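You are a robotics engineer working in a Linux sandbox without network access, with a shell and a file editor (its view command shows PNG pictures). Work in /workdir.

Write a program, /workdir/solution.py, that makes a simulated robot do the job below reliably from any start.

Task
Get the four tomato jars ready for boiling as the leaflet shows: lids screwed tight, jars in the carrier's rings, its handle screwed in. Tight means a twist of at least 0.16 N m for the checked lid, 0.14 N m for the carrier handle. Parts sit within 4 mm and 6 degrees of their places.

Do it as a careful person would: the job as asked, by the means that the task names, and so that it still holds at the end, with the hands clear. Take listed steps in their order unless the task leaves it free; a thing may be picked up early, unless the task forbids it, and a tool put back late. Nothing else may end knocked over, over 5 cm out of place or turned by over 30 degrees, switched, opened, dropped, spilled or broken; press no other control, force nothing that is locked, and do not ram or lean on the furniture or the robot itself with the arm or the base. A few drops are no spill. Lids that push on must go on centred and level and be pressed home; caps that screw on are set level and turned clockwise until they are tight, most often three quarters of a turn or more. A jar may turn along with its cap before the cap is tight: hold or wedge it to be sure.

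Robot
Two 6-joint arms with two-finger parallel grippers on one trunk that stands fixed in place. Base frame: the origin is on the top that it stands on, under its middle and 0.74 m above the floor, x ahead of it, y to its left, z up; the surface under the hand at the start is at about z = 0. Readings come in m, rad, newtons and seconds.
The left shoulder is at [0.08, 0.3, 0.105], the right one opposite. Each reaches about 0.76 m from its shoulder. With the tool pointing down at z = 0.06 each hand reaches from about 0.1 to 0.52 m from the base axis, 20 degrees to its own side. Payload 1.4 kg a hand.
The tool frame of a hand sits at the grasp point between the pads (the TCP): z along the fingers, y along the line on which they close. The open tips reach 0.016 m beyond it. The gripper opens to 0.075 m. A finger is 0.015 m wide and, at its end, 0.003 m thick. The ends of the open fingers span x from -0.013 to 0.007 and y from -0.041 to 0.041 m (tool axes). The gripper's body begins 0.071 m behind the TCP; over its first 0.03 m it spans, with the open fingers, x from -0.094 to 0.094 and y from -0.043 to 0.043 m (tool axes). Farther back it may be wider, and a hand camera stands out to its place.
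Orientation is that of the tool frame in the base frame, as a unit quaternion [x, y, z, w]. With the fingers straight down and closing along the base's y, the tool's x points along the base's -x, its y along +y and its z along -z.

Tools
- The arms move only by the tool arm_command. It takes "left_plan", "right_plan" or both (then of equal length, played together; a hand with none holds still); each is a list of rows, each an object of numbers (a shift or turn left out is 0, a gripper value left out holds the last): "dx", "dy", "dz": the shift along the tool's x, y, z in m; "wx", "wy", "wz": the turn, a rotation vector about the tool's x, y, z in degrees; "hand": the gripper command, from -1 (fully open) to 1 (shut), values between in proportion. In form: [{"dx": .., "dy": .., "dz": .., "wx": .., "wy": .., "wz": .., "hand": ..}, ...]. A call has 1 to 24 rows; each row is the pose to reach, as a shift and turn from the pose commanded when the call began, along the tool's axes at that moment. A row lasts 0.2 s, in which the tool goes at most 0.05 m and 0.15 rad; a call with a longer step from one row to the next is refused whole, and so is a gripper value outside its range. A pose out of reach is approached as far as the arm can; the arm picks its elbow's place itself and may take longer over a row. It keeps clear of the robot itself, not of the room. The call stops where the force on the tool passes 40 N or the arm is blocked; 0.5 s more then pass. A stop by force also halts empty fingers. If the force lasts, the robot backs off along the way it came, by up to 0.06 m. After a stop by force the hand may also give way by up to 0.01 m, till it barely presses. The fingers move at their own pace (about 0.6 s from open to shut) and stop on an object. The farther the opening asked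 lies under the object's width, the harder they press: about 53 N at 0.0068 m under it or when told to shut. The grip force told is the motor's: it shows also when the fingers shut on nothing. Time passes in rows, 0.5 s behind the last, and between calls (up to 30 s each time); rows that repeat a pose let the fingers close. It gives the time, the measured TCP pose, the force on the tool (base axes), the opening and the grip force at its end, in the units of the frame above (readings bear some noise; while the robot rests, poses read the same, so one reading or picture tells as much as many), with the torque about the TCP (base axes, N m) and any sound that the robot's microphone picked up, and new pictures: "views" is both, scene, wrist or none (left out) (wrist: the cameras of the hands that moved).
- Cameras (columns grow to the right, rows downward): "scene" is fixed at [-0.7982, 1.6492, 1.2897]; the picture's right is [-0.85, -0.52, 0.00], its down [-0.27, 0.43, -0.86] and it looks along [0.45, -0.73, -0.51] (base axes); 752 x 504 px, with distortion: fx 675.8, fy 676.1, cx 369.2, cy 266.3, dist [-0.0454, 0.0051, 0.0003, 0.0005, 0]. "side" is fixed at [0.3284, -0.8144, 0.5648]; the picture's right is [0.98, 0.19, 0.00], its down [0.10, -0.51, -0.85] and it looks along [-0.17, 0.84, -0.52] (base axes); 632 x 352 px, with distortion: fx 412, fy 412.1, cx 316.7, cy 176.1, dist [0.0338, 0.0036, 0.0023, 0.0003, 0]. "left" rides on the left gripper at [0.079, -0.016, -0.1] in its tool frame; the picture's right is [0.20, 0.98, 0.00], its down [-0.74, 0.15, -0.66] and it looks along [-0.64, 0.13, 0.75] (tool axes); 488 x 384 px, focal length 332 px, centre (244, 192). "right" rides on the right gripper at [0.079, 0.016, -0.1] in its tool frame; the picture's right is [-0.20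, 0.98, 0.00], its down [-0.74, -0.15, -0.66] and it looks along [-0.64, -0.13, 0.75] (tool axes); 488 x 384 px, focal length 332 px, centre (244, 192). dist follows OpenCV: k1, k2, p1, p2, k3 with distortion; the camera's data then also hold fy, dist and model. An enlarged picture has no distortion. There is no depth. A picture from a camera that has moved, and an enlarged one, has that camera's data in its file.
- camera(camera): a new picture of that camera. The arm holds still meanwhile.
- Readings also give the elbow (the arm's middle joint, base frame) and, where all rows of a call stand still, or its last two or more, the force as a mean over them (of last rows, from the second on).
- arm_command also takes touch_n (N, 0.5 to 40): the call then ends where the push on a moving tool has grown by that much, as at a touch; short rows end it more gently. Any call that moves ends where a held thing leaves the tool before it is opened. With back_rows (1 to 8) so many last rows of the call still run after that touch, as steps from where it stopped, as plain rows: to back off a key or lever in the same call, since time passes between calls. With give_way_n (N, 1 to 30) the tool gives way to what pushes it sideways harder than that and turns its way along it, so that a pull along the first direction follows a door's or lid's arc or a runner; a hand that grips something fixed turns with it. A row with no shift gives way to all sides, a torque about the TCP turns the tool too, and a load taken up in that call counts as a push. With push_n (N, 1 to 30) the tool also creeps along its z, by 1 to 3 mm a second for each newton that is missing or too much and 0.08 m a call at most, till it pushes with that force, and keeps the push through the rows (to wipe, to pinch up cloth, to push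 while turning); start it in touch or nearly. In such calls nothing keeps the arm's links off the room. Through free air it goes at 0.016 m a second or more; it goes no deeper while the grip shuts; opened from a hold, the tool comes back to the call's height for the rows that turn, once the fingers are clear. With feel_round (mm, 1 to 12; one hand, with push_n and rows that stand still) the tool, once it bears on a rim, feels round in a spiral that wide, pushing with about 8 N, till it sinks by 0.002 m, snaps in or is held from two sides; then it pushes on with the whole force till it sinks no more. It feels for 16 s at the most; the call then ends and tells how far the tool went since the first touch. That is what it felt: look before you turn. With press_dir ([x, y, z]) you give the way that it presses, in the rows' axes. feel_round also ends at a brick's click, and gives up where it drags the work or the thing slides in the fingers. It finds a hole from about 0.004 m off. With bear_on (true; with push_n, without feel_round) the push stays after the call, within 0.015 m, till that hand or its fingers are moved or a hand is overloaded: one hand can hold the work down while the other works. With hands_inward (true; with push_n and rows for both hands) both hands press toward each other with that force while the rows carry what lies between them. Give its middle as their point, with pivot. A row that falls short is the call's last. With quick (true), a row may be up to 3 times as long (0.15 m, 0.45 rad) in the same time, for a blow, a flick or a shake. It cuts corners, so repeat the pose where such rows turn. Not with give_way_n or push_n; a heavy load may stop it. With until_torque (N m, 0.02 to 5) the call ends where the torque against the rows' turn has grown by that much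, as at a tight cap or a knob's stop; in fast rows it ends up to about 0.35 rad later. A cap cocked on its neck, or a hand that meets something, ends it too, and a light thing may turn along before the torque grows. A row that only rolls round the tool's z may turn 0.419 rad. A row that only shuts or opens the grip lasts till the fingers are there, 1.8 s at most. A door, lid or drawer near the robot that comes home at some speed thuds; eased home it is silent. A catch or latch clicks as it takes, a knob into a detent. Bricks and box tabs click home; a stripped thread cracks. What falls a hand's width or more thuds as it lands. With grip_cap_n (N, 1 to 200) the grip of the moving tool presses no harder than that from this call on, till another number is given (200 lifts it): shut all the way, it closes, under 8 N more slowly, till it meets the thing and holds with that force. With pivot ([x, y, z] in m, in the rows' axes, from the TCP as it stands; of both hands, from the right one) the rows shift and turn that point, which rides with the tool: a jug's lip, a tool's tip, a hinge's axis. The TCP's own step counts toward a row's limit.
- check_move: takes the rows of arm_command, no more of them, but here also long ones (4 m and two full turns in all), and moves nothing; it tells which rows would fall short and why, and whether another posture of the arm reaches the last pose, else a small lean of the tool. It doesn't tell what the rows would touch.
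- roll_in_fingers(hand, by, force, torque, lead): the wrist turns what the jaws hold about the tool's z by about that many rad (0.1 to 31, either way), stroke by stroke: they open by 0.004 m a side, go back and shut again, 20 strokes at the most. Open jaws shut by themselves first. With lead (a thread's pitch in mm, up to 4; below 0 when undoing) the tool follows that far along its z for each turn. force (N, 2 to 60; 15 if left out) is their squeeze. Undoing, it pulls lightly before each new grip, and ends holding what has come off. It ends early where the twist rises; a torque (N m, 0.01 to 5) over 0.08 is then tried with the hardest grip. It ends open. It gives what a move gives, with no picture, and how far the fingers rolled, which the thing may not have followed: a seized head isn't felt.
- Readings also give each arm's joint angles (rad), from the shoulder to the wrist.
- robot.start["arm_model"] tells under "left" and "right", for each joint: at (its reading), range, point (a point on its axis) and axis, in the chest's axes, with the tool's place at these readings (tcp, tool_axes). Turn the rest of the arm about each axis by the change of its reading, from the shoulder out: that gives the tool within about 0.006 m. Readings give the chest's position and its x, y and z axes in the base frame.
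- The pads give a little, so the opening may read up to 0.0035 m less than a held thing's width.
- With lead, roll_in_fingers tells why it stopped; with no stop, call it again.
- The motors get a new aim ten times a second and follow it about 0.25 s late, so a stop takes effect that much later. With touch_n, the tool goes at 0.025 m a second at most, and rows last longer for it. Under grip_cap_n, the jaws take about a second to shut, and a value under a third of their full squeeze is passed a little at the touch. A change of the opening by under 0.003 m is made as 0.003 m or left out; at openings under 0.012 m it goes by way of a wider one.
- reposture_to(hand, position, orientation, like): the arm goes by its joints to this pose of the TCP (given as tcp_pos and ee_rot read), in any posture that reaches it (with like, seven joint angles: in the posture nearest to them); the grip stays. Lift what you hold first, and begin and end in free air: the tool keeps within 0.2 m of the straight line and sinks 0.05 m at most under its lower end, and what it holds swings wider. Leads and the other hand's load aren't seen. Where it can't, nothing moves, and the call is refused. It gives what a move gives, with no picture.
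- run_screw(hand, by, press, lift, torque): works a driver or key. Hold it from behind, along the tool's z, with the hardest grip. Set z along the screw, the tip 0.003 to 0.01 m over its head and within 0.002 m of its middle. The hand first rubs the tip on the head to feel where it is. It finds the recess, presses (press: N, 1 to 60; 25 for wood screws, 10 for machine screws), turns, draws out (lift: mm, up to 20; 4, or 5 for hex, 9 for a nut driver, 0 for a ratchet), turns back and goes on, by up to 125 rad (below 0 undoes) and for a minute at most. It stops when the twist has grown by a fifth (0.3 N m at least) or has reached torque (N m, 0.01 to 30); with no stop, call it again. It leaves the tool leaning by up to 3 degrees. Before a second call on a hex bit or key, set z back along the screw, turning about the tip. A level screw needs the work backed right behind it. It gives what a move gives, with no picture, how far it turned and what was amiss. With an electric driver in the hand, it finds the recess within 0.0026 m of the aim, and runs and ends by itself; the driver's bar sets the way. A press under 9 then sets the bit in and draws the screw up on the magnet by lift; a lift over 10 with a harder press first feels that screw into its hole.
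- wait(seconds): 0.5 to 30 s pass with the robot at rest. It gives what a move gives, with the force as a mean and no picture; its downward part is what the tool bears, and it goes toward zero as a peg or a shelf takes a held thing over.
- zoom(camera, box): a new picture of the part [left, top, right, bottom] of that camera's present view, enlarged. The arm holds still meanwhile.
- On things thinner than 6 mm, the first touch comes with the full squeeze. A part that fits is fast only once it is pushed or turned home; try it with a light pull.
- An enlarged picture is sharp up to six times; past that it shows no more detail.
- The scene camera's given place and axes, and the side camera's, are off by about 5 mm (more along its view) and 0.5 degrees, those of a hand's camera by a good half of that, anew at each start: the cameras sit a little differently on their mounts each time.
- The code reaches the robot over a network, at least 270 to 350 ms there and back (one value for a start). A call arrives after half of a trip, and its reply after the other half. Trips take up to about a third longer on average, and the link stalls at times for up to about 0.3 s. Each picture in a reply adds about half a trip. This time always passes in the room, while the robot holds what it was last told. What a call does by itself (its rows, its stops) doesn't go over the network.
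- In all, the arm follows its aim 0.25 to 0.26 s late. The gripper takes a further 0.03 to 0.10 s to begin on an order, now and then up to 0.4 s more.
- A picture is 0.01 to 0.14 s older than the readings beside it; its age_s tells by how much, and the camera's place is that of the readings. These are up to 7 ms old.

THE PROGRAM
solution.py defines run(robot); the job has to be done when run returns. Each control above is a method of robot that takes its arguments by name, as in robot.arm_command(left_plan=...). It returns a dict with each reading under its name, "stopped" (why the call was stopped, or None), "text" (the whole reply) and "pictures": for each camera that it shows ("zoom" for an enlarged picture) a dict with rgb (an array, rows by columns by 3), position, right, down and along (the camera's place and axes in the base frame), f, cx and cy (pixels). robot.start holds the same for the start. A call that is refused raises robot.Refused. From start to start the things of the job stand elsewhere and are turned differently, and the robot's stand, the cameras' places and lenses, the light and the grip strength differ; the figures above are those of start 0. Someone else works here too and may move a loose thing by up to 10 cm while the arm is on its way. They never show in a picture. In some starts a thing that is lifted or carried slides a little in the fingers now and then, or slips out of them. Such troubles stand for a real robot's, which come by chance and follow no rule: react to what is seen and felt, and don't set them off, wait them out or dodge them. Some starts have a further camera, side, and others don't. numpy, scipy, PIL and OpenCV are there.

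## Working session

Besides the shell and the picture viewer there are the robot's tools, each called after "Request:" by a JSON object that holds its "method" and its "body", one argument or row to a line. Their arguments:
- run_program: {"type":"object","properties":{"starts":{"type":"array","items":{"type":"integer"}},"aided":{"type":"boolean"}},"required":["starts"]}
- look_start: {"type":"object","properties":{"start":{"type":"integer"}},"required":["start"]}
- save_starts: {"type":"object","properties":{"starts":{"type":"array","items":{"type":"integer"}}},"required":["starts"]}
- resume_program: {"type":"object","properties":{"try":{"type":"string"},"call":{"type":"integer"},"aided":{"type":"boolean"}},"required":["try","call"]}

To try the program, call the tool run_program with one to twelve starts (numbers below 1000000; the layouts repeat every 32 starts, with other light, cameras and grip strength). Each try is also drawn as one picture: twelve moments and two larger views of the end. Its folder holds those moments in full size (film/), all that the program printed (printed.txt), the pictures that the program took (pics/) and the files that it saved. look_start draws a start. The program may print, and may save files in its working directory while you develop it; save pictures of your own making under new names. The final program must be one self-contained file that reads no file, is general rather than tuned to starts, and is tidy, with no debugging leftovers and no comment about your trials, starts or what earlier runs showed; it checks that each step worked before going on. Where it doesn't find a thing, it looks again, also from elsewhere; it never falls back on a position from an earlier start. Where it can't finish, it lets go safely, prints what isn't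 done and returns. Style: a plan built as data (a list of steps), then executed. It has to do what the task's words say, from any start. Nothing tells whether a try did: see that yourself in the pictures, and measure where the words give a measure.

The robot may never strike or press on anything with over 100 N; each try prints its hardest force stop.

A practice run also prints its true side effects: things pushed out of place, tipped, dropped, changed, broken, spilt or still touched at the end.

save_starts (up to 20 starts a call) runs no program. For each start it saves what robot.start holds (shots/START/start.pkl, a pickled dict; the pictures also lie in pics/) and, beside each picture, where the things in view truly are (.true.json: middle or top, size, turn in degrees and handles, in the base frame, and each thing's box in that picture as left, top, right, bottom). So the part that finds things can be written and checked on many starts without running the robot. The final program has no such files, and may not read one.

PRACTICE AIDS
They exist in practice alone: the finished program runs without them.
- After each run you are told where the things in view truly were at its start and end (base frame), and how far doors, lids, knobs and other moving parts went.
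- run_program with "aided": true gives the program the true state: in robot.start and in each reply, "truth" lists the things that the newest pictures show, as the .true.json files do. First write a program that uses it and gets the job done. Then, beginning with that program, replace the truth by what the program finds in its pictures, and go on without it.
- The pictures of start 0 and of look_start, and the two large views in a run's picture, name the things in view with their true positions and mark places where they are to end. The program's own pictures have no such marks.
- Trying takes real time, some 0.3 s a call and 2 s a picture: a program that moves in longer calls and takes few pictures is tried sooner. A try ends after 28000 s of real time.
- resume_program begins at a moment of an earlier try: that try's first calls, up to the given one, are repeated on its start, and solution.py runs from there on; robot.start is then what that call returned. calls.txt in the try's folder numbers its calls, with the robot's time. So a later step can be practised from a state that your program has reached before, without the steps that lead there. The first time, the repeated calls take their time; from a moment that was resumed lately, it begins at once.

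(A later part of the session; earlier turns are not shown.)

```bash
cd /workdir; cat src/g_cell.py src/f_find.py
```

```text
from f_find import *  # DEV
def trace(*words): pass  # DEV
# ---------------------------------------------------------------------------
# What is known of the table, and moving and looking about over it
# ---------------------------------------------------------------------------

PARK = np.array([-0.9, -0.6, 1.7, 1.45, 1.57, 0])
SURVEY = np.array([[-1.33, -0.68, 1.97, 1.41, 1.83, -1.48], [-0.56, -0.57, 1.98, 1.42, 2.14, -1.89],
                   [-1.22, -0.18, 1.71, 1.39, 0.71, 1.70], [-1.07, -0.67, 2.19, 1.27, 1.20, 1.86],
                   [-1.01, -0.58, 1.83, 1.33, 1.09, 1.33], [-0.08, -0.79, 2.16, 1.43, 1.20, 1.80],
                   [0.21, -0.20, 1.36, 1.43, 1.18, 1.78], [0.32, -0.32, 1.69, 1.43, 1.10, 1.72],
                   [0.43, 0.21, 1.35, 1.44, 0.75, 1.77], [0.60, -0.66, 1.91, 1.30, 1.57, 1.60],
                   [0.93, -0.39, 1.70, 1.20, 1.45, 1.90]])
BODY = np.array([[*foot(hand)[:2], z, 0.042] for hand in SIDE for z in (0.02, 0.06, 0.1)] + [[0, 0, 0.03, 0.055]]
                + [[-0.28 * z, 0, 0.06 + z, 0.045] for z in np.arange(0, 0.3, 0.05)])
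SKIM = 0.005  # flat supports count as this much lower, since fingertips have to come close to them


def robot_spheres(hand, q, width):
    centres, radii = arm_spheres(hand, q)
    tool = hand_spheres(hand, width)
    return np.column_stack([np.r_[centres, apply(forward(hand, q), tool[:, :3])], np.r_[radii, tool[:, 3]]])


class Cell:
    def __init__(self, robot):
        self.arms = [Arm(robot, hand) for hand in SIDE]
        self.carrier = self.leaflet = self.rings = None
        self.boards, self.trivets, self.things, self.sightings, self.misses = [], [], [], [], []
        self.mapped, self.surveys = False, 0
        self.rng = np.random.default_rng(0)

    def other(self, arm):
        return self.arms[arm is self.arms[0]]

    def nearer_arm(self, point):
        return min(self.arms, key=lambda arm: norm(point - foot(arm.hand)))

    def loose(self, kind):
        return [thing for thing in self.things if thing.kind is kind and thing.seat is None]

    def seated(self, kind, seat):
        return next((thing for thing in self.things if thing.kind is kind and thing.seat == seat), None)

    @contextlib.contextmanager
    def risking(self, T):
        """Remember a tool pose if the work there goes wrong."""
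        try:
            yield
        except Trouble:
            self.misses.append(T)
            raise

    def bad_luck(self, T):
        """A cost for tool poses like those at which something went wrong."""
        return sum(3 * ramp(norm(T[:, :3, 3] - miss[:3, 3]), 0.03, 0.01) * ramp(norm((T - miss)[:, :3, :2]).sum(1), 0.8, 0.3)
                   for miss in self.misses) + np.zeros(len(T))

    def supports(self):
        return [level(-SKIM)] + [box(T, [*-BOARD_HALF, -0.1], [*BOARD_HALF, BOARD_H - SKIM]) for T in self.boards]

    def obstacles(self, skip=()):
        front, half = (pose(0.44 * X), 0.4) if self.leaflet is None else (self.leaflet, 0.22)
        shapes = MAST + [box(front @ pose(-0.003 * X, rot(1, 0.45)), [0, -half, -0.1], [0.3, half, 0.3])]
        shapes += [box(T, [0, -TRIVET_HALF, 0], [0.18, TRIVET_HALF, TRIVET_H]) for T in self.trivets]
        shapes += [cylinder(T @ pose(PEG_AT * X), 0.003, 0, 0.022) for T in self.boards if T[1, 3] < self.carrier[1, 3]]
        if self.carrier is not None:
            shapes += [cylinder(self.carrier, PLATE_R, -0.1, PLATE_H - SKIM)]
            shapes += [cylinder(self.carrier @ pose(ring), RING_R - 0.002, 0, RING_TOP - 0.002) for ring in RINGS]
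        return shapes + [shape for thing in self.things if thing not in skip for shape in thing.shapes()]

    def shapes(self, arm, skip=(), parked=False):
        """All that an arm has to keep clear of; until the table is mapped, that is the whole height of a jar."""
        other = self.other(arm)
        spheres = robot_spheres(other.hand, PARK if parked else other.q, other.width)
        spheres[3:13, 3] += 0.02
        shapes = [balls(spheres), cylinder(pose(foot(other.hand)), 0.065, -0.1, 0.04)]
        if not self.mapped:
            shapes.append(lambda p: np.maximum(p[..., 2] - 0.1, 0.135 - norm(p[..., :2] - foot(arm.hand)[:2])))
        return shapes + self.supports() + self.obstacles([*skip, arm.held and arm.held.thing])

    def go(self, arm, goal, width=None, margin=0.022):
        """Move an arm, with what it holds, to these joint angles; an empty hand goes to this width."""
        width = None if arm.held else width
        if np.abs(arm.q - goal).max() < 0.02 and width is None:
            return
        load = arm.held.grip.carrying(arm.held.thing.kind) if arm.held else NOTHING
        space = Space(arm, self.shapes(arm) + [level(0.012)], max(arm.width, width or 0), load)
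        for margin in margin + np.array([0, 0.02, 0.04]):
            way = space.route(arm.q, goal, margin, self.rng) or space.route(arm.q, goal, 0.01, self.rng)
            if way and arm.follow(way, grip=None if width is None else 1 - 2 * width / OPENING):
                return
        raise Trouble(f"found no free way for the {arm.hand} arm")

    def park(self, arm):
        if np.abs(arm.q - PARK).max() > 0.15:
            self.go(arm, PARK, OPENING)

    def view(self, arm, at=None, radius=0.0):
        view = arm.look(at, radius)
        other = self.other(arm)
        view.hide(np.vstack([BODY, robot_spheres(arm.hand, arm.q, arm.width)[8:13], robot_spheres(other.hand, other.q, other.width)]))
        return view

    def viewpoints(self, arm, point, distances, slants):
        """Joint angles from which the camera has a point in the free part of its picture, and its places."""
        round_ = rad(np.arange(0, 360, 15))
        side, slant, distance, roll = grid(round_, slants, distances, round_)
        cameras = pose(point) @ turn(2, side) @ turn(1, np.pi - slant) @ pose(-distance[:, None] * Z) @ turn(2, roll - side)
        q, slack = arm.reach(cameras @ turn(0, -0.25) @ inv(arm.mount))
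        return q[slack > 0.06], cameras[slack > 0.06, :3, 3]

    def vantage(self, arm, point, top, distances, slants, shapes, screens, dislike=lambda ways: 0):
        """Joint angles, clear of the shapes, from which to see a point, with no screen before its top; or None."""
        q, eyes = self.viewpoints(arm, point, distances, slants)
        if arm.held or not len(q):
            return None
        sight = top + unit(eyes - top)[:, None] * np.arange(0.03, min(distances), 0.015)[:, None]
        cost = norm((q - arm.q) * [1, 1, 1, 0.7, 0.7, 0.4]) + 8 * norm(eyes - point) + dislike(unit(eyes - point))
        cost += 10 * ramp(np.minimum.reduce([shape(sight).min(1) for shape in screens]), 0.025, 0) ** 2
        space = Space(arm, shapes + [level(0.03)])
        for part in np.array_split(q[np.argsort(cost + self.rng.uniform(0, 0.2, len(q)))], len(q) // 200 + 1):
            free = part[space.clearance(part) > 0.02]
            if len(free):
                return free[0]
        return None

    def look_at(self, arm, thing, dislike=lambda ways: 0, slants=(0.15, 0.35, 0.55), around=0.05):
        """A close picture of a thing, by this arm if it can; dislike rates the directions from the thing to the camera."""
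        top = thing.at + thing.upright * thing.kind.half * Z
        below = [other for other in self.things if other is thing or other.seat is not None and other.seat == thing.seat]
        screens = self.obstacles(below) + [cylinder(pose(foot(hand)), 0.045, -0.1, 0.04) for hand in SIDE]
        for arm, distances in itertools.product((arm, self.other(arm)), [(0.19, 0.24, 0.3), (0.33, 0.38)]):
            q = self.vantage(arm, thing.at, top, distances, slants, self.shapes(arm, parked=True), screens, dislike)
            if q is not None:
                self.park(self.other(arm))
                self.go(arm, q, OPENING)
                return self.view(arm, thing.at, thing.kind.half + around)
        raise Trouble(f"found no place from which to see the {thing.kind.name}")

    def inspect(self, arm, thing, tries=2):
        """Fit a thing to close pictures from two sides; tells whether it is there."""
        views, good = [], []
        telling = np.eye(3) if thing.upright else thing.T[:3, :2]
        while len(good) < 2 and len(views) < tries + len(good):
            seen = np.reshape([view.T[:3, 3] - thing.at for view in views], (-1, 1, 3)) @ telling
            views.append(self.look_at(arm, thing, lambda ways: 4 * ramp(angle(ways @ telling, seen), 0.6, 0.2).sum(0)))
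            if len(views) > 1:
                guess = Thing(thing.kind, thing.T)
                good, score = refit(guess, views)
                trace("inspect", guess, len(views), len(good), round(score, 2))  # DEV
        if len(good) < 2:
            return False
        thing.T, thing.views = guess.T, good
        if thing.kind is JAR and not thing.upright and not thing.mouth_seen:
            self.find_mouth(arm, thing)
        return True

    def find_mouth(self, arm, jar):
        """Look at one end of a lying jar: the tomato shows bright only through its mouth."""
        axis = jar.T[:3, 2]
        view = self.look_at(arm, jar, lambda ways: 8 * ramp(np.abs(ways @ axis), 0.7, 0.4), (0.55, 0.75, 0.95))
        axis = axis * np.sign((view.T[:3, 3] - jar.at) @ axis)
        end = apply(frame(jar.at, axis), CIRCLE * np.array([0.004, 0.008, 0.012])[:, None, None] + 0.036 * Z)
        red = np.percentile(Tones(view, view.project(end)).red, 60)
        jar.T, jar.mouth_seen = frame(jar.at, axis if red > 0.25 else -axis), True
        jar.views = refit(jar, jar.views + [view], within=0.008)[0]
        trace("mouth", jar, round(float(red), 2), round(float(unit(view.T[:3, 3] - jar.at) @ axis), 2))  # DEV

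    def survey(self, shaken=0.0):
        """Pictures of the whole table from both arms; shaken moves the places that they are taken from."""
        views, self.surveys = [], self.surveys + 1
        for arm in self.arms:
            self.park(self.other(arm))
            space = Space(arm, self.shapes(arm))
            for q in np.clip(SURVEY + self.rng.normal(0, shaken, SURVEY.shape), Q_MIN + 0.08, Q_MAX - 0.08):
                if space.clearance(q)[0] > 0.015:
                    self.go(arm, q, OPENING, 0.03)
                    views.append(self.view(arm))
        return views

    def calibrate_arms(self):
        """Show each camera the empty carrier in many postures, and fit the arms' errors."""
        centre = self.carrier[:3, 3]
        for arm in self.arms[::-1]:
            self.park(self.other(arm))
            q = self.viewpoints(arm, centre, (0.27, 0.32, 0.38), (0.1, 0.3, 0.5, 0.65))[0]
            q = q[Space(arm, self.shapes(arm)).clearance(q) > 0.03]
            chosen, apart = [], q[:, 5] + 9
            while len(chosen) < min(8, len(q)):
                chosen.append(q[apart.argmax()])
                apart = np.minimum(apart, norm((q - chosen[-1]) * [1, 1, 1, 1, 1, 0.5]))
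            for goal in sorted(chosen, key=lambda q: -q[5]):
                self.go(arm, goal, margin=0.025)
                self.sightings += filter(None, [sight_carrier(self.view(arm, centre, 0.115), centre)])
        self.carrier, self.sightings = calibrate(self.arms, self.sightings, self.carrier)
        if min(sum(sighting.view.arm is arm for sighting in self.sightings) for arm in self.arms) < 4:
            raise Trouble("saw the carrier too seldom to calibrate the arms")

    def take_stock(self, views, likely):
        """Find the loose parts anew, also at likely places; doubtful ones get a close look. Tells whether all are known."""
        def allowed(points):
            local = apply(inv(self.leaflet), points.reshape(-1, 3)).reshape(points.shape)
            return ((local[..., 0] < 0) | (np.abs(local[..., 1]) > 0.23)) & (points[..., 0] < 0.6)

        def wanted(thing):
            return (sum(other.kind is thing.kind for other in self.things) < thing.kind.count
                    and all(thing.gap_to(other) > 0.4 * min(thing.kind.radius, thing.kind.half) for other in self.things))
        self.things = [thing for thing in self.things if thing.seat is not None]
        found = [(refit(thing, views)[1], thing) for thing in candidates(views, allowed) + [Thing(*pair) for pair in likely]]
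        for score, thing in sorted(found, key=lambda pair: -pair[0]):
            if score > 0.1 and wanted(thing) and (score > 0.55 or self.inspect(self.nearer_arm(thing.at), thing) and wanted(thing)):
                self.things.append(thing)
                trace("found", thing, round(score, 2))  # DEV
        return len(self.things) == JAR.count + LID.count + HANDLE.count
from e_see import *  # DEV
# ---------------------------------------------------------------------------
# The kinds of parts, and finding them in pictures from above
# ---------------------------------------------------------------------------


class Kind:
    """Parts of one kind: how many, their weight (kg), and their shape as cylinders and as spheres."""

    def __init__(self, name, count, weight, body, spheres):
        self.name, self.count, self.weight, self.body = name, count, weight, body
        self.spheres = np.array(spheres, float)
        self.radius = max(radius for radius, _, _ in body)
        self.half = max(high for _, _, high in body)


JAR = Kind("jar", 4, 0.25, [(JAR_R, -JAR_H / 2, JAR_H / 2)],
           [(0, 0, z, 0.029) for z in (-0.013, 0.013)] + [(*(0.018 * p + z * Z), 0.012) for p in CIRCLE[::8] for z in (-0.031, 0.031)])
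LID = Kind("lid", 4, 0.0, [(LID_R, -LID_H / 2, LID_H / 2)], [(*(0.018 * p), 0.011) for p in CIRCLE[::6]])
HANDLE = Kind("handle", 1, 0.08, [(KNOB_R, HANDLE_L / 2 - KNOB_L, HANDLE_L / 2), (ROD_R, -HANDLE_L / 2, HANDLE_L / 2),
                                  (SOCKET_R, -HANDLE_L / 2, SOCKET_L - HANDLE_L / 2)],
              [(0, 0, -0.06, 0.015), (0, 0, 0.055, 0.019)] + [(0, 0, z, 0.009) for z in (-0.036, -0.014, 0.008, 0.028)])


class Thing:
    """A part, with its middle and axis: toward a jar's mouth, a lid's top, the handle's knob."""

    def __init__(self, kind, T, views=()):
        self.kind, self.T, self.views = kind, T, list(views)
        self.seat = None
        self.turned, self.down, self.tight, self.mouth_seen = 0.0, False, False, False
        self.missed_at = None

    @property
    def at(self):
        return self.T[:3, 3]

    @property
    def upright(self):
        return self.T[2, 2] > 0.8

    @property
    def model(self):
        lying, standing = {JAR: (JAR_SIDE, JAR_TOP), LID: (LID_TOP, LID_TOP), HANDLE: (HANDLE_SIDE, KNOB_TOP)}[self.kind]
        return standing if self.upright else lying

    def shapes(self):
        return [cylinder(self.T, *part) for part in self.kind.body]

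    def gap_to(self, other):
        """The distance from its axis to another thing's surface."""
        axis = apply(self.T, np.linspace(-1, 1, 7)[:, None] * max(self.kind.half - 0.015, 0) * Z)
        return min(shape(axis).min() for shape in other.shapes())

    def in_sight(self, view):
        """The share of its outline that a view could show."""
        eye = apply(inv(self.T), view.T[:3, 3])
        points = apply(self.T, np.vstack([part for part, _ in outline(self.model, eye)]))
        return (sample(view.free, view.project(points)[None]) > 250).mean() if len(points) > 10 else 0.0

    def colouring(self, view):
        """How red and how dark its middle is in a view (the handle's knob); None if hidden."""
        radius, low, high, _ = self.model[0]
        eye = apply(inv(self.T), view.T[:3, 3])
        face = frame((low + high) / 2 * Z, eye if low < high else Z)
        tones = Tones(view, view.project(apply(self.T @ face, radius * CIRCLE * np.array([0.2, 0.45, 0.7])[:, None, None])))
        if tones.free.mean() < 0.3:
            return None
        red = tones.red[tones.free]
        return red.mean(), np.percentile(red, 15), np.median(tones.dark[tones.free]), plain(tones)[tones.free].mean()

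    def looks_right(self, view):
        seen = self.colouring(view)
        if seen is None:
            return False
        red, least_red, dark, bare = seen
        if self.kind is JAR:
            return least_red > 0.12 and red > 0.17 if self.upright else red > 0.045 and dark > -0.15
        if self.kind is LID:
            return bare > 0.7 and least_red < 0.1 and (red > 0.025 or dark < -0.1)
        return red < 0.05 and dark > 0.45


CELL = 0.003
CORNER = np.array([-0.06, -0.63])


class Chart:
    """The table from above at one height, merged from several views."""

    def __init__(self, views, height):
        x, y = np.meshgrid(CORNER[0] + CELL * np.arange(230), CORNER[1] + CELL * np.arange(440))
        self.points = np.stack([x, y, np.full_like(x, height)], -1)
        sums = np.zeros((6,) + x.shape, np.float32)
        for view in views:
            tones = Tones(view, view.project(self.points))
            way = view.T[:3, 3] - self.points
            weight = tones.free * way[..., 2] ** 2 / norm(way) ** 4
            board = ramp(tones.red, -0.012, -0.035) * ramp(tones.wood, 0.26, 0.2)
            for total, value in zip(sums, [plain(tones), ramp(tones.red, 0.02, 0.1), ramp(tones.red, 0.12, 0.25),
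                                           ramp(tones.dark, 0.5, 1.1), board, 1]):
                total += weight * value
        self.plain, self.reddish, self.red, self.dark, self.board = sums[:5] / (sums[5] + 0.05)
        self.known = sums[5] > 0.5

    def best(self, terms, headings, size):
        """For each cell the best score over the headings, and that heading.

        A term is a layer, a factor and a test of points in a template's frame; it adds the layer's mean there."""
        local = chart((0, 0), (size // CELL + 0.5) * CELL, CELL, 0.0) + [CELL / 2, CELL / 2, 0]
        score, heading = np.full(self.plain.shape, -9.0), np.zeros(self.plain.shape)
        for a in headings:
            x, y, _ = np.moveaxis(local @ rot(2, a), -1, 0)
            total = 0
            for layer, factor, test in terms:
                kernel = test(x, y).astype(np.float32)
                total = total + cv2.filter2D(layer, -1, factor * kernel / kernel.sum(), borderType=cv2.BORDER_CONSTANT)
            heading[total > score] = a
            score = np.maximum(score, total)
        return score, heading

    def search(self, terms, headings, size, least, apart, allowed=True, most=8):
        """Level poses of the best matches."""
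        score, heading = self.best(terms, headings, size)
        cells = list(zip(*peaks(score * allowed, int(apart / CELL) * 2 + 1, least)))[:most]
        return [pose(self.points[cell], rot(2, heading[cell])) for cell in cells]


def within_disc(inner, outer, at=0.0):
    return lambda x, y: (np.hypot(x - at, y) >= inner) & (np.hypot(x - at, y) < outer)


def within_box(half_x, half_y, at=0.0, band=None):
    def test(x, y):
        beyond = np.maximum(np.abs(x - at) - half_x, np.abs(y) - half_y)
        return beyond < 0 if band is None else (beyond > 0.002) & (beyond < band)
    return test


def find_leaflet(views):
    """The middle of the leaflet's front foot edge."""
    table = Chart(views, 0.0)
    paper = table.plain * (1 - table.dark)
    terms = [(paper, 1, within_box(0.009, 0.21, 0.009)), (paper, -0.7, within_box(0.006, 0.21, -0.006)),
             (paper, -0.3, lambda x, y: (np.abs(x - 0.006) < 0.009) & (np.abs(np.abs(y) - 0.225) < 0.015))]
    found = table.search(terms, rad(np.arange(-8, 9, 1)), 0.245, 0.35, 0.1, table.points[..., 0] > 0.35)
    return found[0] if found else None


def find_boards(views):
    table = Chart(views, BOARD_H)
    layer = np.maximum(table.board, table.plain * 0.5).astype(np.float32) - 0.5 * table.known.astype(np.float32)
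    terms = [(layer, 1, within_box(*BOARD_HALF)), (layer, -0.6, within_box(*BOARD_HALF, band=0.014)),
             (layer, 0.3, within_box(*(BOARD_HALF - 0.014), band=0.014))]
    return [laid_flat(T) for T in table.search(terms, rad(np.arange(-90, 90, 3)), 0.19, 0.13, 0.1, most=2)]


def find_trivet(views):
    table = Chart(views, TRIVET_H)
    iron = table.plain * ramp(table.dark, 0, 0.3)
    terms = [(iron, 1, within_box(0.02, TRIVET_HALF, 0.02)), (iron, -0.6, within_box(0.007, TRIVET_HALF, -0.007)),
             (iron, -0.4, lambda x, y: (np.abs(x - 0.02) < 0.02) & (np.abs(np.abs(y) - TRIVET_HALF - 0.007) < 0.007))]
    found = table.search(terms, [0], 0.1, 0.45, 0.1, table.points[..., 0] > 0.35, most=1)
    return [laid_flat(T) for T in found]


def candidates(views, allowed):
    """Things that the views may show, where a test of points allows them."""
    low, high = Chart(views, 0.022), Chart(views, 0.083)
    area = allowed(low.points)
    terms = [(high.red, 1, within_disc(0, 0.017)), (high.red, -0.5, within_disc(0.027, 0.036))]
    found = [Thing(JAR, pose([*T[:2, 3], 0.047])) for T in high.search(terms, [0], 0.04, 0.35, 0.025, area)]

    body = low.reddish * np.maximum(low.plain, 0.3)
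    terms = [(body, 1, within_box(0.032, 0.02)), (body, -0.8, within_box(0.039, 0.027, band=0.012))]
    found += [Thing(JAR, frame([*T[:2, 3], 0.03], T[:3, 0]))
              for T in low.search(terms, rad(np.arange(0, 180, 10)), 0.07, 0.35, 0.035, area, 10)]

    face = low.plain * (1 - low.dark) * (0.6 + 0.4 * ramp(cv2.blur(low.reddish, (5, 5)), 0, 0.3))
    terms = [(face, 1, within_disc(0, 0.021)), (face, -0.8, within_disc(0.029, 0.038))]
    found += [Thing(LID, pose([*T[:2, 3], 0.014])) for T in low.search(terms, [0], 0.04, 0.25, 0.03, area, 12)]

    steel = low.plain * (1 - low.reddish)
    terms = [(steel * low.dark, 0.5, within_disc(0, 0.011, 0.056)), (steel * low.dark, -0.5, within_disc(0.021, 0.028, 0.056)),
             (steel, 0.5, within_box(0.052, 0.003, -0.012)), (steel, -0.5, within_box(0.04, 0.008, -0.005, 0.008)),
             (steel, 0.15, within_disc(0, 0.009, -0.06))]
    return found + [Thing(HANDLE, frame([*T[:2, 3], 0.02], T[:3, 0]))
                    for T in low.search(terms, rad(np.arange(0, 360, 5)), 0.09, 0.2, 0.03, area, 4)]


def refit(thing, views, spread=None, within=0.012, trust_last=False):
    """Fit a thing to the views that could show it; returns those that do, and their share."""
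    if spread is None:
        spread = [0.015, 0.006] + ([0.005, 0.005] if thing.kind is JAR and thing.upright else [0.25, 0.25])
    sight = [thing.in_sight(view) for view in views]
    views = [view for view, share in zip(views, sight) if share > 0.35]
    thing.T, counts = fit_outline(thing.model, thing.T, views, spread, within, trust_last)
    shares = counts[:, 0] / np.maximum(counts[:, 1], 1)
    good = [(view, share) for view, share in zip(views, shares)
            if share > (0.5 if thing.upright and thing.kind is not HANDLE else 0.3) and thing.looks_right(view)]
    return [view for view, _ in good], sum(share for _, share in good) / (len(views) + 0.5)


def follow_up(thing, views, spread=None, within=0.006):
    """Move a thing to where the last of these views shows it; tells whether that one does."""
    guess = Thing(thing.kind, thing.T)
    shown = views[-1] in refit(guess, views, spread, within, True)[0]
    if shown:
        thing.T = guess.T
    return shown
```

```bash
cd /workdir; cat src/c_arm.py src/d_calib.py
```

```text
from b_space import *  # DEV
# ---------------------------------------------------------------------------
# An arm with its camera. Poses are true ones; the arm's errors are taken out here.
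# ---------------------------------------------------------------------------

# Joint offsets (6), joint give for each N m (6), camera mount (6), shift and turn of the work space (6).
ERROR_MEAN = np.r_[np.zeros(6), rad([0, 0.06, 0.13, 0.45, 1.0, 0.8]), np.zeros(12)]
ERROR_SPREAD = np.r_[rad([0.5, 0.5, 0.5, 4, 2, 2.5]), rad([1e-3, 0.04, 0.07, 0.2, 0.3, 0.3]),
                     0.003, 0.003, 0.003, rad([0.3, 0.3, 0.3]), 0.02, 0.007, 0.004, rad([0.4, 1.0, 0.4])]
HOME = np.array([0, 0.433, 1.27, 1.44, 1.566, 0])
FELL_SHORT = "out of reach"


class Trouble(Exception):
    """A step did not work out."""


def camera_pose(picture):
    axes = np.column_stack([picture["right"], picture["down"], picture["along"]])
    return pose(picture["position"], Rotation.from_matrix(axes).as_matrix())


class View:
    """A picture from a hand's camera."""

    def __init__(self, arm, picture):
        self.arm, self.load, self.width = arm, arm.load, arm.width
        self.rgb, self.f = picture["rgb"], picture["f"]
        self.free = None
        self.centre = np.array([picture["cx"], picture["cy"]]) - 0.5
        self.q = inverse(arm.hand, camera_pose(picture) @ inv(arm.given_mount))[0]
        self.refresh()

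    def refresh(self):
        self.tool = self.arm.true_pose(self.q, self.load)
        self.T = self.tool @ self.arm.mount

    def project(self, points, T=None):
        T = self.T if T is None else T
        p = (points - T[:3, 3]) @ T[:3, :3]
        return p[..., :2] / np.maximum(p[..., 2:], 1e-3) * self.f + self.centre

    def rays(self, pixels):
        p = (np.asarray(pixels, float) - self.centre) / self.f
        return unit(np.concatenate([p, np.ones(p.shape[:-1] + (1,))], -1) @ self.T[:3, :3].T)

    def on_level(self, pixels, height):
        rays = self.rays(pixels)
        return self.T[:3, 3] + rays * (height - self.T[2, 3]) / np.minimum(rays[..., 2:], -1e-3)

    def open_area(self):
        """The pixels that the hand itself leaves free."""
        hidden = np.zeros(self.rgb.shape[:2], np.uint8)
        n = len(FINGER)
        for part in np.split(hand_spheres(self.arm.hand, self.width)[:2 * n + 12], [n, 2 * n]):
            hull = np.vstack([part[:, :3] + (part[:, 3:] + 0.001) * d for d in np.r_[np.eye(3), -np.eye(3)]])
            hull = hull[apply(inv(self.arm.mount), hull)[:, 2] > 0.01]
            pixels = self.project(hull, self.arm.mount).astype(np.int32)
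            cv2.fillConvexPoly(hidden, cv2.convexHull(pixels), 1)
        return hidden == 0

    def hide(self, spheres):
        """Mark what is left free by the hand and by these spheres (rows of x, y, z, radius)."""
        self.free = self.open_area().astype(np.uint8) * 255
        for *centre, radius in spheres:
            way = np.array(centre) - self.T[:3, 3]
            if angle(way, self.T[:3, 2]) + np.arcsin(min(radius / norm(way), 1)) < 1.45:
                rim = apply(frame(centre, way), radius * CIRCLE[::4] / np.sqrt(1 - (radius / norm(way)) ** 2))
                cv2.fillConvexPoly(self.free, self.project(rim).astype(np.int32), 0)


class Arm:
    def __init__(self, robot, hand):
        self.robot, self.hand = robot, hand
        self.errors = ERROR_MEAN.copy()
        self.held, self.white = None, np.ones(3)
        self.take_readings(robot.start)
        self.aim = self.read
        self.trim = np.zeros(6)
        self.lens = robot.start["pictures"][hand]
        self.given_mount = inv(self.read) @ camera_pose(self.lens)

    def take_readings(self, reply):
        def get(name):
            return np.array(reply[f"{self.hand}_{name}"])
        self.read = pose(get("tcp_pos"), Rotation.from_quat(get("ee_rot")).as_matrix())
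        self.force, self.torque = get("force"), get("torque")
        self.width, self.grip_force = float(get("width")), float(get("grip_force"))

    def joint_error(self, q, load, errors):
        J, tcp = jacobian(self.hand, q)
        drift = np.concatenate([errors[18:21] + np.cross(errors[21:], tcp - [0.4, 0.3 * SIDE[self.hand], 0.13]),
                                np.broadcast_to(errors[21:], tcp.shape)], -1)
        Jt = np.swapaxes(J, -1, -2)
        dq = (Jt @ np.linalg.solve(J @ Jt + 1e-5 * np.eye(6), drift[..., None]))[..., 0]
        dq = dq * 0.15 / np.maximum(np.abs(dq).max(-1, keepdims=True), 0.15)
        return errors[:6] + errors[6:12] * gravity_torque(self.hand, q, load) + dq

    def true_pose(self, q, load, errors=None):
        return forward(self.hand, q + self.joint_error(q, load, self.errors if errors is None else errors))

    @property
    def load(self):
        return self.held.thing.kind.weight if self.held else 0.0

    @property
    def mount(self):
        return self.given_mount @ twist(self.errors[12:18])

    @property
    def T(self):
        return self.true_pose(inverse(self.hand, self.read)[0], self.load)

    @property
    def q(self):
        return inverse(self.hand, self.T)[0]

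    def read_joints(self, q, rounds=5):
        """What the joints read when they truly are at q."""
        read = q
        for _ in range(rounds):
            read = q - self.joint_error(read, self.load, self.errors)
        return read

    def reach(self, T):
        """True joint angles for tool poses, and how far they and their readings stay from a limit."""
        q, slack = inverse(self.hand, T)
        near = slack > 0
        if near.any():
            read = self.read_joints(q[near], 2)
            slack[near] = np.minimum(slack[near], np.minimum(read - Q_MIN, Q_MAX - read).min(-1))
        return q, slack

    def send(self, aims, grip=None, **options):
        """Play rows to the given motor aims; returns why they were stopped, or None."""
        for first in range(0, len(aims), 24):
            part = aims[first:first + 24]
            steps = untwist(inv(self.aim) @ part) * np.r_[np.ones(3), np.full(3, np.degrees(1))]
            rows = [dict(zip(("dx", "dy", "dz", "wx", "wy", "wz"), map(float, step))) for step in steps]
            if grip is not None:
                rows[0]["hand"] = float(grip)
            try:
                self.reply = self.robot.arm_command(**{self.hand + "_plan": rows}, **options)
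            except self.robot.Refused as refusal:
                raise Trouble(f"a move was refused: {refusal}")
            self.take_readings(self.reply)
            stopped = self.reply["stopped"] or (FELL_SHORT if FELL_SHORT in self.reply["text"] else None)
            self.aim = part[-1]
            if stopped or "push_n" in options:
                self.aim, self.trim = self.read, np.zeros(6)
            if self.held and self.width < self.held.grip.width - 0.006:
                name, self.held = self.held.thing.kind.name, None
                raise Trouble(f"the {name} slipped out of the fingers")
            if stopped:
                return stopped
        return None

    def play(self, poses, **options):
        """Go through true poses, one a row."""
        aims = forward(self.hand, np.clip(self.read_joints(inverse(self.hand, poses)[0]) + self.trim, Q_MIN, Q_MAX))
        return self.send(np.concatenate([between(self.aim, aims[0], 0.048, 0.145), aims[1:]]), **options)

    def glide(self, T, step=0.02, **options):
        return self.play(between(self.T, T, step), **options)

    def follow(self, way, step=0.04, grip=None):
        """Go along the corners of a way in joint space, starting and ending gently; tells whether it got there."""
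        q = np.vstack([np.linspace(a, b, 40) for a, b in zip(way, way[1:])])
        moves = untwist(inv(forward(self.hand, q[:-1])) @ forward(self.hand, q[1:]))
        rows = np.maximum.reduce([norm(moves[:, :3]) / step, norm(moves[:, 3:]) / 0.135,
                                  np.abs(np.diff(q, axis=0)).max(1) / 0.2])
        along = np.r_[0, np.cumsum(rows)]
        marks = np.r_[np.linspace(0.5, along[-1] - 0.4, int(np.ceil(along[-1])) + 1) if along[-1] > 1 else [], along[-1]]
        poses = forward(self.hand, np.column_stack([np.interp(marks, along, column) for column in q.T]))
        self.trim = np.zeros(6)
        stopped = self.play(poses, grip=grip)
        if stopped and stopped != FELL_SHORT:
            raise Trouble(f"the {self.hand} arm was stopped on its way: {stopped}")
        self.aim = self.aim @ twist(0.4 * untwist(inv(self.aim) @ self.read))
        return np.abs(self.q - way[-1]).max() < 0.15

    def settle(self, T, within=0.0008, tries=3):
        """Make up for sag and friction until the readings say that the tool is at T."""
        for _ in range(tries):
            off = untwist(inv(self.T) @ T)
            if norm(off[:3]) < within and norm(off[3:]) < 12 * within:
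                return
            now = inverse(self.hand, self.read)[0]
            self.trim = np.clip(inverse(self.hand, self.aim)[0] - now, -0.1, 0.1)
            if self.play(T[None]) not in (None, FELL_SHORT):
                raise Trouble(f"the {self.hand} arm met something")

    def feel_toward(self, T, touch=9, step=0.005):
        """Go slowly to T; tells whether something was met. Friction stops the arm too, so a short push tries each stop."""
        while self.glide(T, step, touch_n=touch):
            left = norm((self.T - T)[:3, 3])
            self.play(between(self.T, T, 0.003)[:3])
            if norm((self.T - T)[:3, 3]) < 0.004:
                return False
            if norm((self.T - T)[:3, 3]) > left - 0.003:
                return True
        return False

    def set_grip(self, width, **options):
        self.send(self.aim[None], grip=1 - 2 * width / OPENING, **options)

    def look(self, at=None, radius=0.0):
        """A picture; enlarged round a point if one is given."""
        if at is not None:
            p = apply(inv(self.T @ self.mount), at)
            full = self.lens
            size = np.array(full["rgb"].shape[1::-1])
            half = size / 2 * max(2 * radius * full["f"] / p[2] / size[1], 1 / 5)
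            if p[2] > 0 and half[0] < 0.45 * size[0]:
                mid = np.clip(p[:2] / p[2] * full["f"] + [full["cx"], full["cy"]], half, size - half)
                corners = [int(v) for v in np.r_[mid - half, mid + half]]
                return View(self, self.robot.zoom(camera=self.hand, box=corners)["pictures"]["zoom"])
        return View(self, self.robot.camera(camera=self.hand)["pictures"][self.hand])
from c_arm import *  # DEV
# ---------------------------------------------------------------------------
# The carrier's drain holes: they place the carrier and calibrate the arms
# ---------------------------------------------------------------------------


def sample(image, pixels, border=0):
    """The picture's values at a 2-d array of pixel positions."""
    pixels = np.clip(pixels, -9, 9999).astype(np.float32)
    return cv2.remap(image, pixels[..., 0], pixels[..., 1], cv2.INTER_LINEAR, borderValue=(border,) * 4)


def chart(centre, half, cell, height):
    """The points of a level square, as rows (y) of columns (x)."""
    x, y = np.meshgrid(np.arange(-half, half, cell) + centre[0], np.arange(-half, half, cell) + centre[1])
    return np.stack([x, y, np.full_like(x, height)], -1)


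def peaks(score, size, least):
    """Rows and columns of the local maxima, the strongest first."""
    top = (score >= cv2.dilate(score, np.ones((size, size), np.uint8))) & (score > least)
    rows, columns = np.nonzero(top)
    order = np.argsort(-score[rows, columns])
    return rows[order], columns[order]


def dark_spots(view, centre, half):
    """Pixels of hole-sized dark spots on a grey ground."""
    cell = 0.0006
    points = chart(centre, half, cell, PLATE_H)
    pixels = view.project(points)
    flat = sample(view.rgb.astype(np.float32), pixels)
    seen = cv2.erode(sample(view.open_area().astype(np.float32), pixels), np.ones((11, 11))) > 0.99
    light = np.log(flat.mean(-1) + 10)
    soft = cv2.GaussianBlur(light, (0, 0), 1.3)
    around = [np.roll(soft, (round(8.5 * np.sin(a)), round(8.5 * np.cos(a))), (0, 1)) for a in np.arange(12) * np.pi / 6]
    contrast = np.min(around, 0) - cv2.GaussianBlur(light, (0, 0), 2.2)
    ground = cv2.GaussianBlur(flat, (0, 0), 6)
    grey = (ground[..., 0] - ground[..., 2]) < 0.33 * ground[..., 0]
    spots = []
    for row, column in list(zip(*peaks(contrast * (seen & grey), 11, 0.1)))[:80]:
        near = np.s_[row - 8:row + 9, column - 8:column + 9]
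        if soft[near].shape == (17, 17):
            depth = np.clip((soft[row, column] + contrast[row, column] - soft[near]) / contrast[row, column] - 0.25, 0, 0.5)
            depth *= norm(np.moveaxis(np.mgrid[-8:9, -8:9], 0, -1)) < 8.3
            if depth.sum() > 15:
                spots.append((points[near] * depth[..., None]).sum((0, 1)) / depth.sum())
    return view.project(np.reshape(spots, (-1, 3)))


class Sighting:
    """The camera's pose in the carrier's frame, as the holes in one picture give it."""

    def __init__(self, view, camera, weight, holes):
        self.view, self.camera, self.weight, self.holes = view, camera, weight, holes

    def carrier(self, like=None):
        """The carrier's pose; of its two alike turns the one nearer to a given pose."""
        if like is not None and (self.view.T @ inv(self.camera))[:3, 0] @ like[:3, 0] < 0:
            self.camera = turn(2, np.pi) @ self.camera
        return self.view.T @ inv(self.camera)


def laid_flat(T, height=0.0):
    return pose([T[0, 3], T[1, 3], height], rot(2, np.arctan2(T[1, 0], T[0, 0])))


def sight_carrier(view, near, half=0.14, least=13):
    spots = dark_spots(view, near, half)
    if len(spots) < least:
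        return None
    flat = view.on_level(spots, PLATE_H)
    flat_tree, pixel_tree = cKDTree(flat), cKDTree(spots)
    guesses = []
    for yaw in rad(np.arange(0, 180, 4)):
        model = HOLES @ rot(2, yaw).T
        middles = (flat[:, None] - model[::7]).reshape(-1, 3)
        votes = np.exp(-(flat_tree.query(middles[:, None] + model, distance_upper_bound=0.012)[0] / 0.005) ** 2).sum(1)
        guesses += [(votes[k], pose(middles[k], rot(2, yaw))) for k in np.argsort(-votes)[:3]]
    scale = view.f / norm(view.T[:3, 3] - flat.mean(0))
    best = None
    for _, guess in sorted(guesses, key=lambda g: -g[0])[:10]:
        camera, shift = inv(guess) @ view.T, np.zeros(6)
        for tolerance in (0.007, 0.004, 0.002, 0.001):
            gap, match = pixel_tree.query(view.project(HOLES, camera @ twist(shift)))
            used = gap < max(tolerance * scale, 1.0)
            if used.sum() < 0.6 * least:
                break

            def misfit(x):
                pixels = view.project(HOLES[used], camera @ twist(x)) - spots[match[used]]
                return np.r_[pixels.ravel() / np.hypot(0.25, 0.00012 * scale), x / 0.1]
            fit = least_squares(misfit, shift, method="lm")
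            shift = fit.x
        else:
            rings = len(set(np.nonzero(used)[0] // 7))
            score = used.sum() - 0.1 * fit.cost
            if used.sum() >= least and rings >= 3 and (best is None or score > best[0]):
                best = score, camera @ twist(shift), fit.jac, used
    if best is None:
        return None
    _, camera, jacobian, used = best
    doubt = inv(jacobian.T @ jacobian) + np.diag(np.r_[np.full(3, 0.0004), np.full(3, rad(0.1))] ** 2)
    sighting = Sighting(view, camera, np.linalg.cholesky(inv(doubt)).T, used)
    return sighting if angle(sighting.carrier()[:3, 2], Z) < rad(12) else None


def track_carrier(view, carrier):
    """The carrier's pose after a small shift, from the holes of its empty rings; None if they don't show."""
    spots = dark_spots(view, carrier[:3, 3], 0.11)
    if len(spots) < 5:
        return None
    tree = cKDTree(view.on_level(spots, PLATE_H))
    for step in (0.002, 0.0004):
        x, y, arc = grid(*[step * np.arange(-8, 9)] * 3)
        options = carrier @ pose(np.column_stack([x, y, 0 * x]), rot(2, arc / 0.06))
        votes = np.exp(-(tree.query(apply(options, HOLES))[0] / (step + 0.0015)) ** 2).sum(1) - 20 * np.abs(arc)
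        carrier = options[votes.argmax()]
    return carrier if votes.max() > 4.5 else None


def calibrate(arms, sightings, carrier):
    """Fit the arms' errors and the carrier's pose to the sightings; those that don't agree are left out."""
    n = len(ERROR_MEAN)
    for sighting in sightings:
        sighting.carrier(carrier)
    sightings = sorted(sightings, key=lambda s: arms.index(s.view.arm))

    def misfit(x):
        C = carrier @ twist(np.r_[x[0], x[1], 0, 0, 0, x[2]])
        parts, priors = [], [x[3:]]
        for arm, z in zip(arms, x[3:].reshape(-1, n)):
            errors = ERROR_MEAN + ERROR_SPREAD * z
            group = [s for s in sightings if s.view.arm is arm]
            tools = arm.true_pose(np.array([HOME] + [s.view.q for s in group]), 0.0, errors)
            priors.append((tools[0] - forward(arm.hand, HOME))[:3, 3] / 0.002)
            if group:
                off = untwist(inv(C @ np.array([s.camera for s in group])) @ tools[1:] @ arm.given_mount @ twist(errors[12:18]))
                off = np.einsum("nij,nj->ni", np.array([s.weight for s in group]), off)
                parts.append((off / (1 + (norm(off)[:, None] / 6) ** 2) ** 0.25).ravel())
        return np.concatenate(parts + priors)
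    x = np.r_[np.zeros(3), *[(arm.errors - ERROR_MEAN) / ERROR_SPREAD for arm in arms]]
    while sightings:
        x = least_squares(misfit, x, method="lm", ftol=1e-4).x
        worst = norm(misfit(x)[:6 * len(sightings)].reshape(-1, 6))
        if worst.max() < 6:
            break
        del sightings[worst.argmax()]
    for arm, z in zip(arms, x[3:].reshape(-1, n)):
        arm.errors = ERROR_MEAN + ERROR_SPREAD * z
    for sighting in sightings:
        sighting.view.refresh()
    return carrier @ twist(np.r_[x[0], x[1], 0, 0, 0, x[2]]), sightings
```

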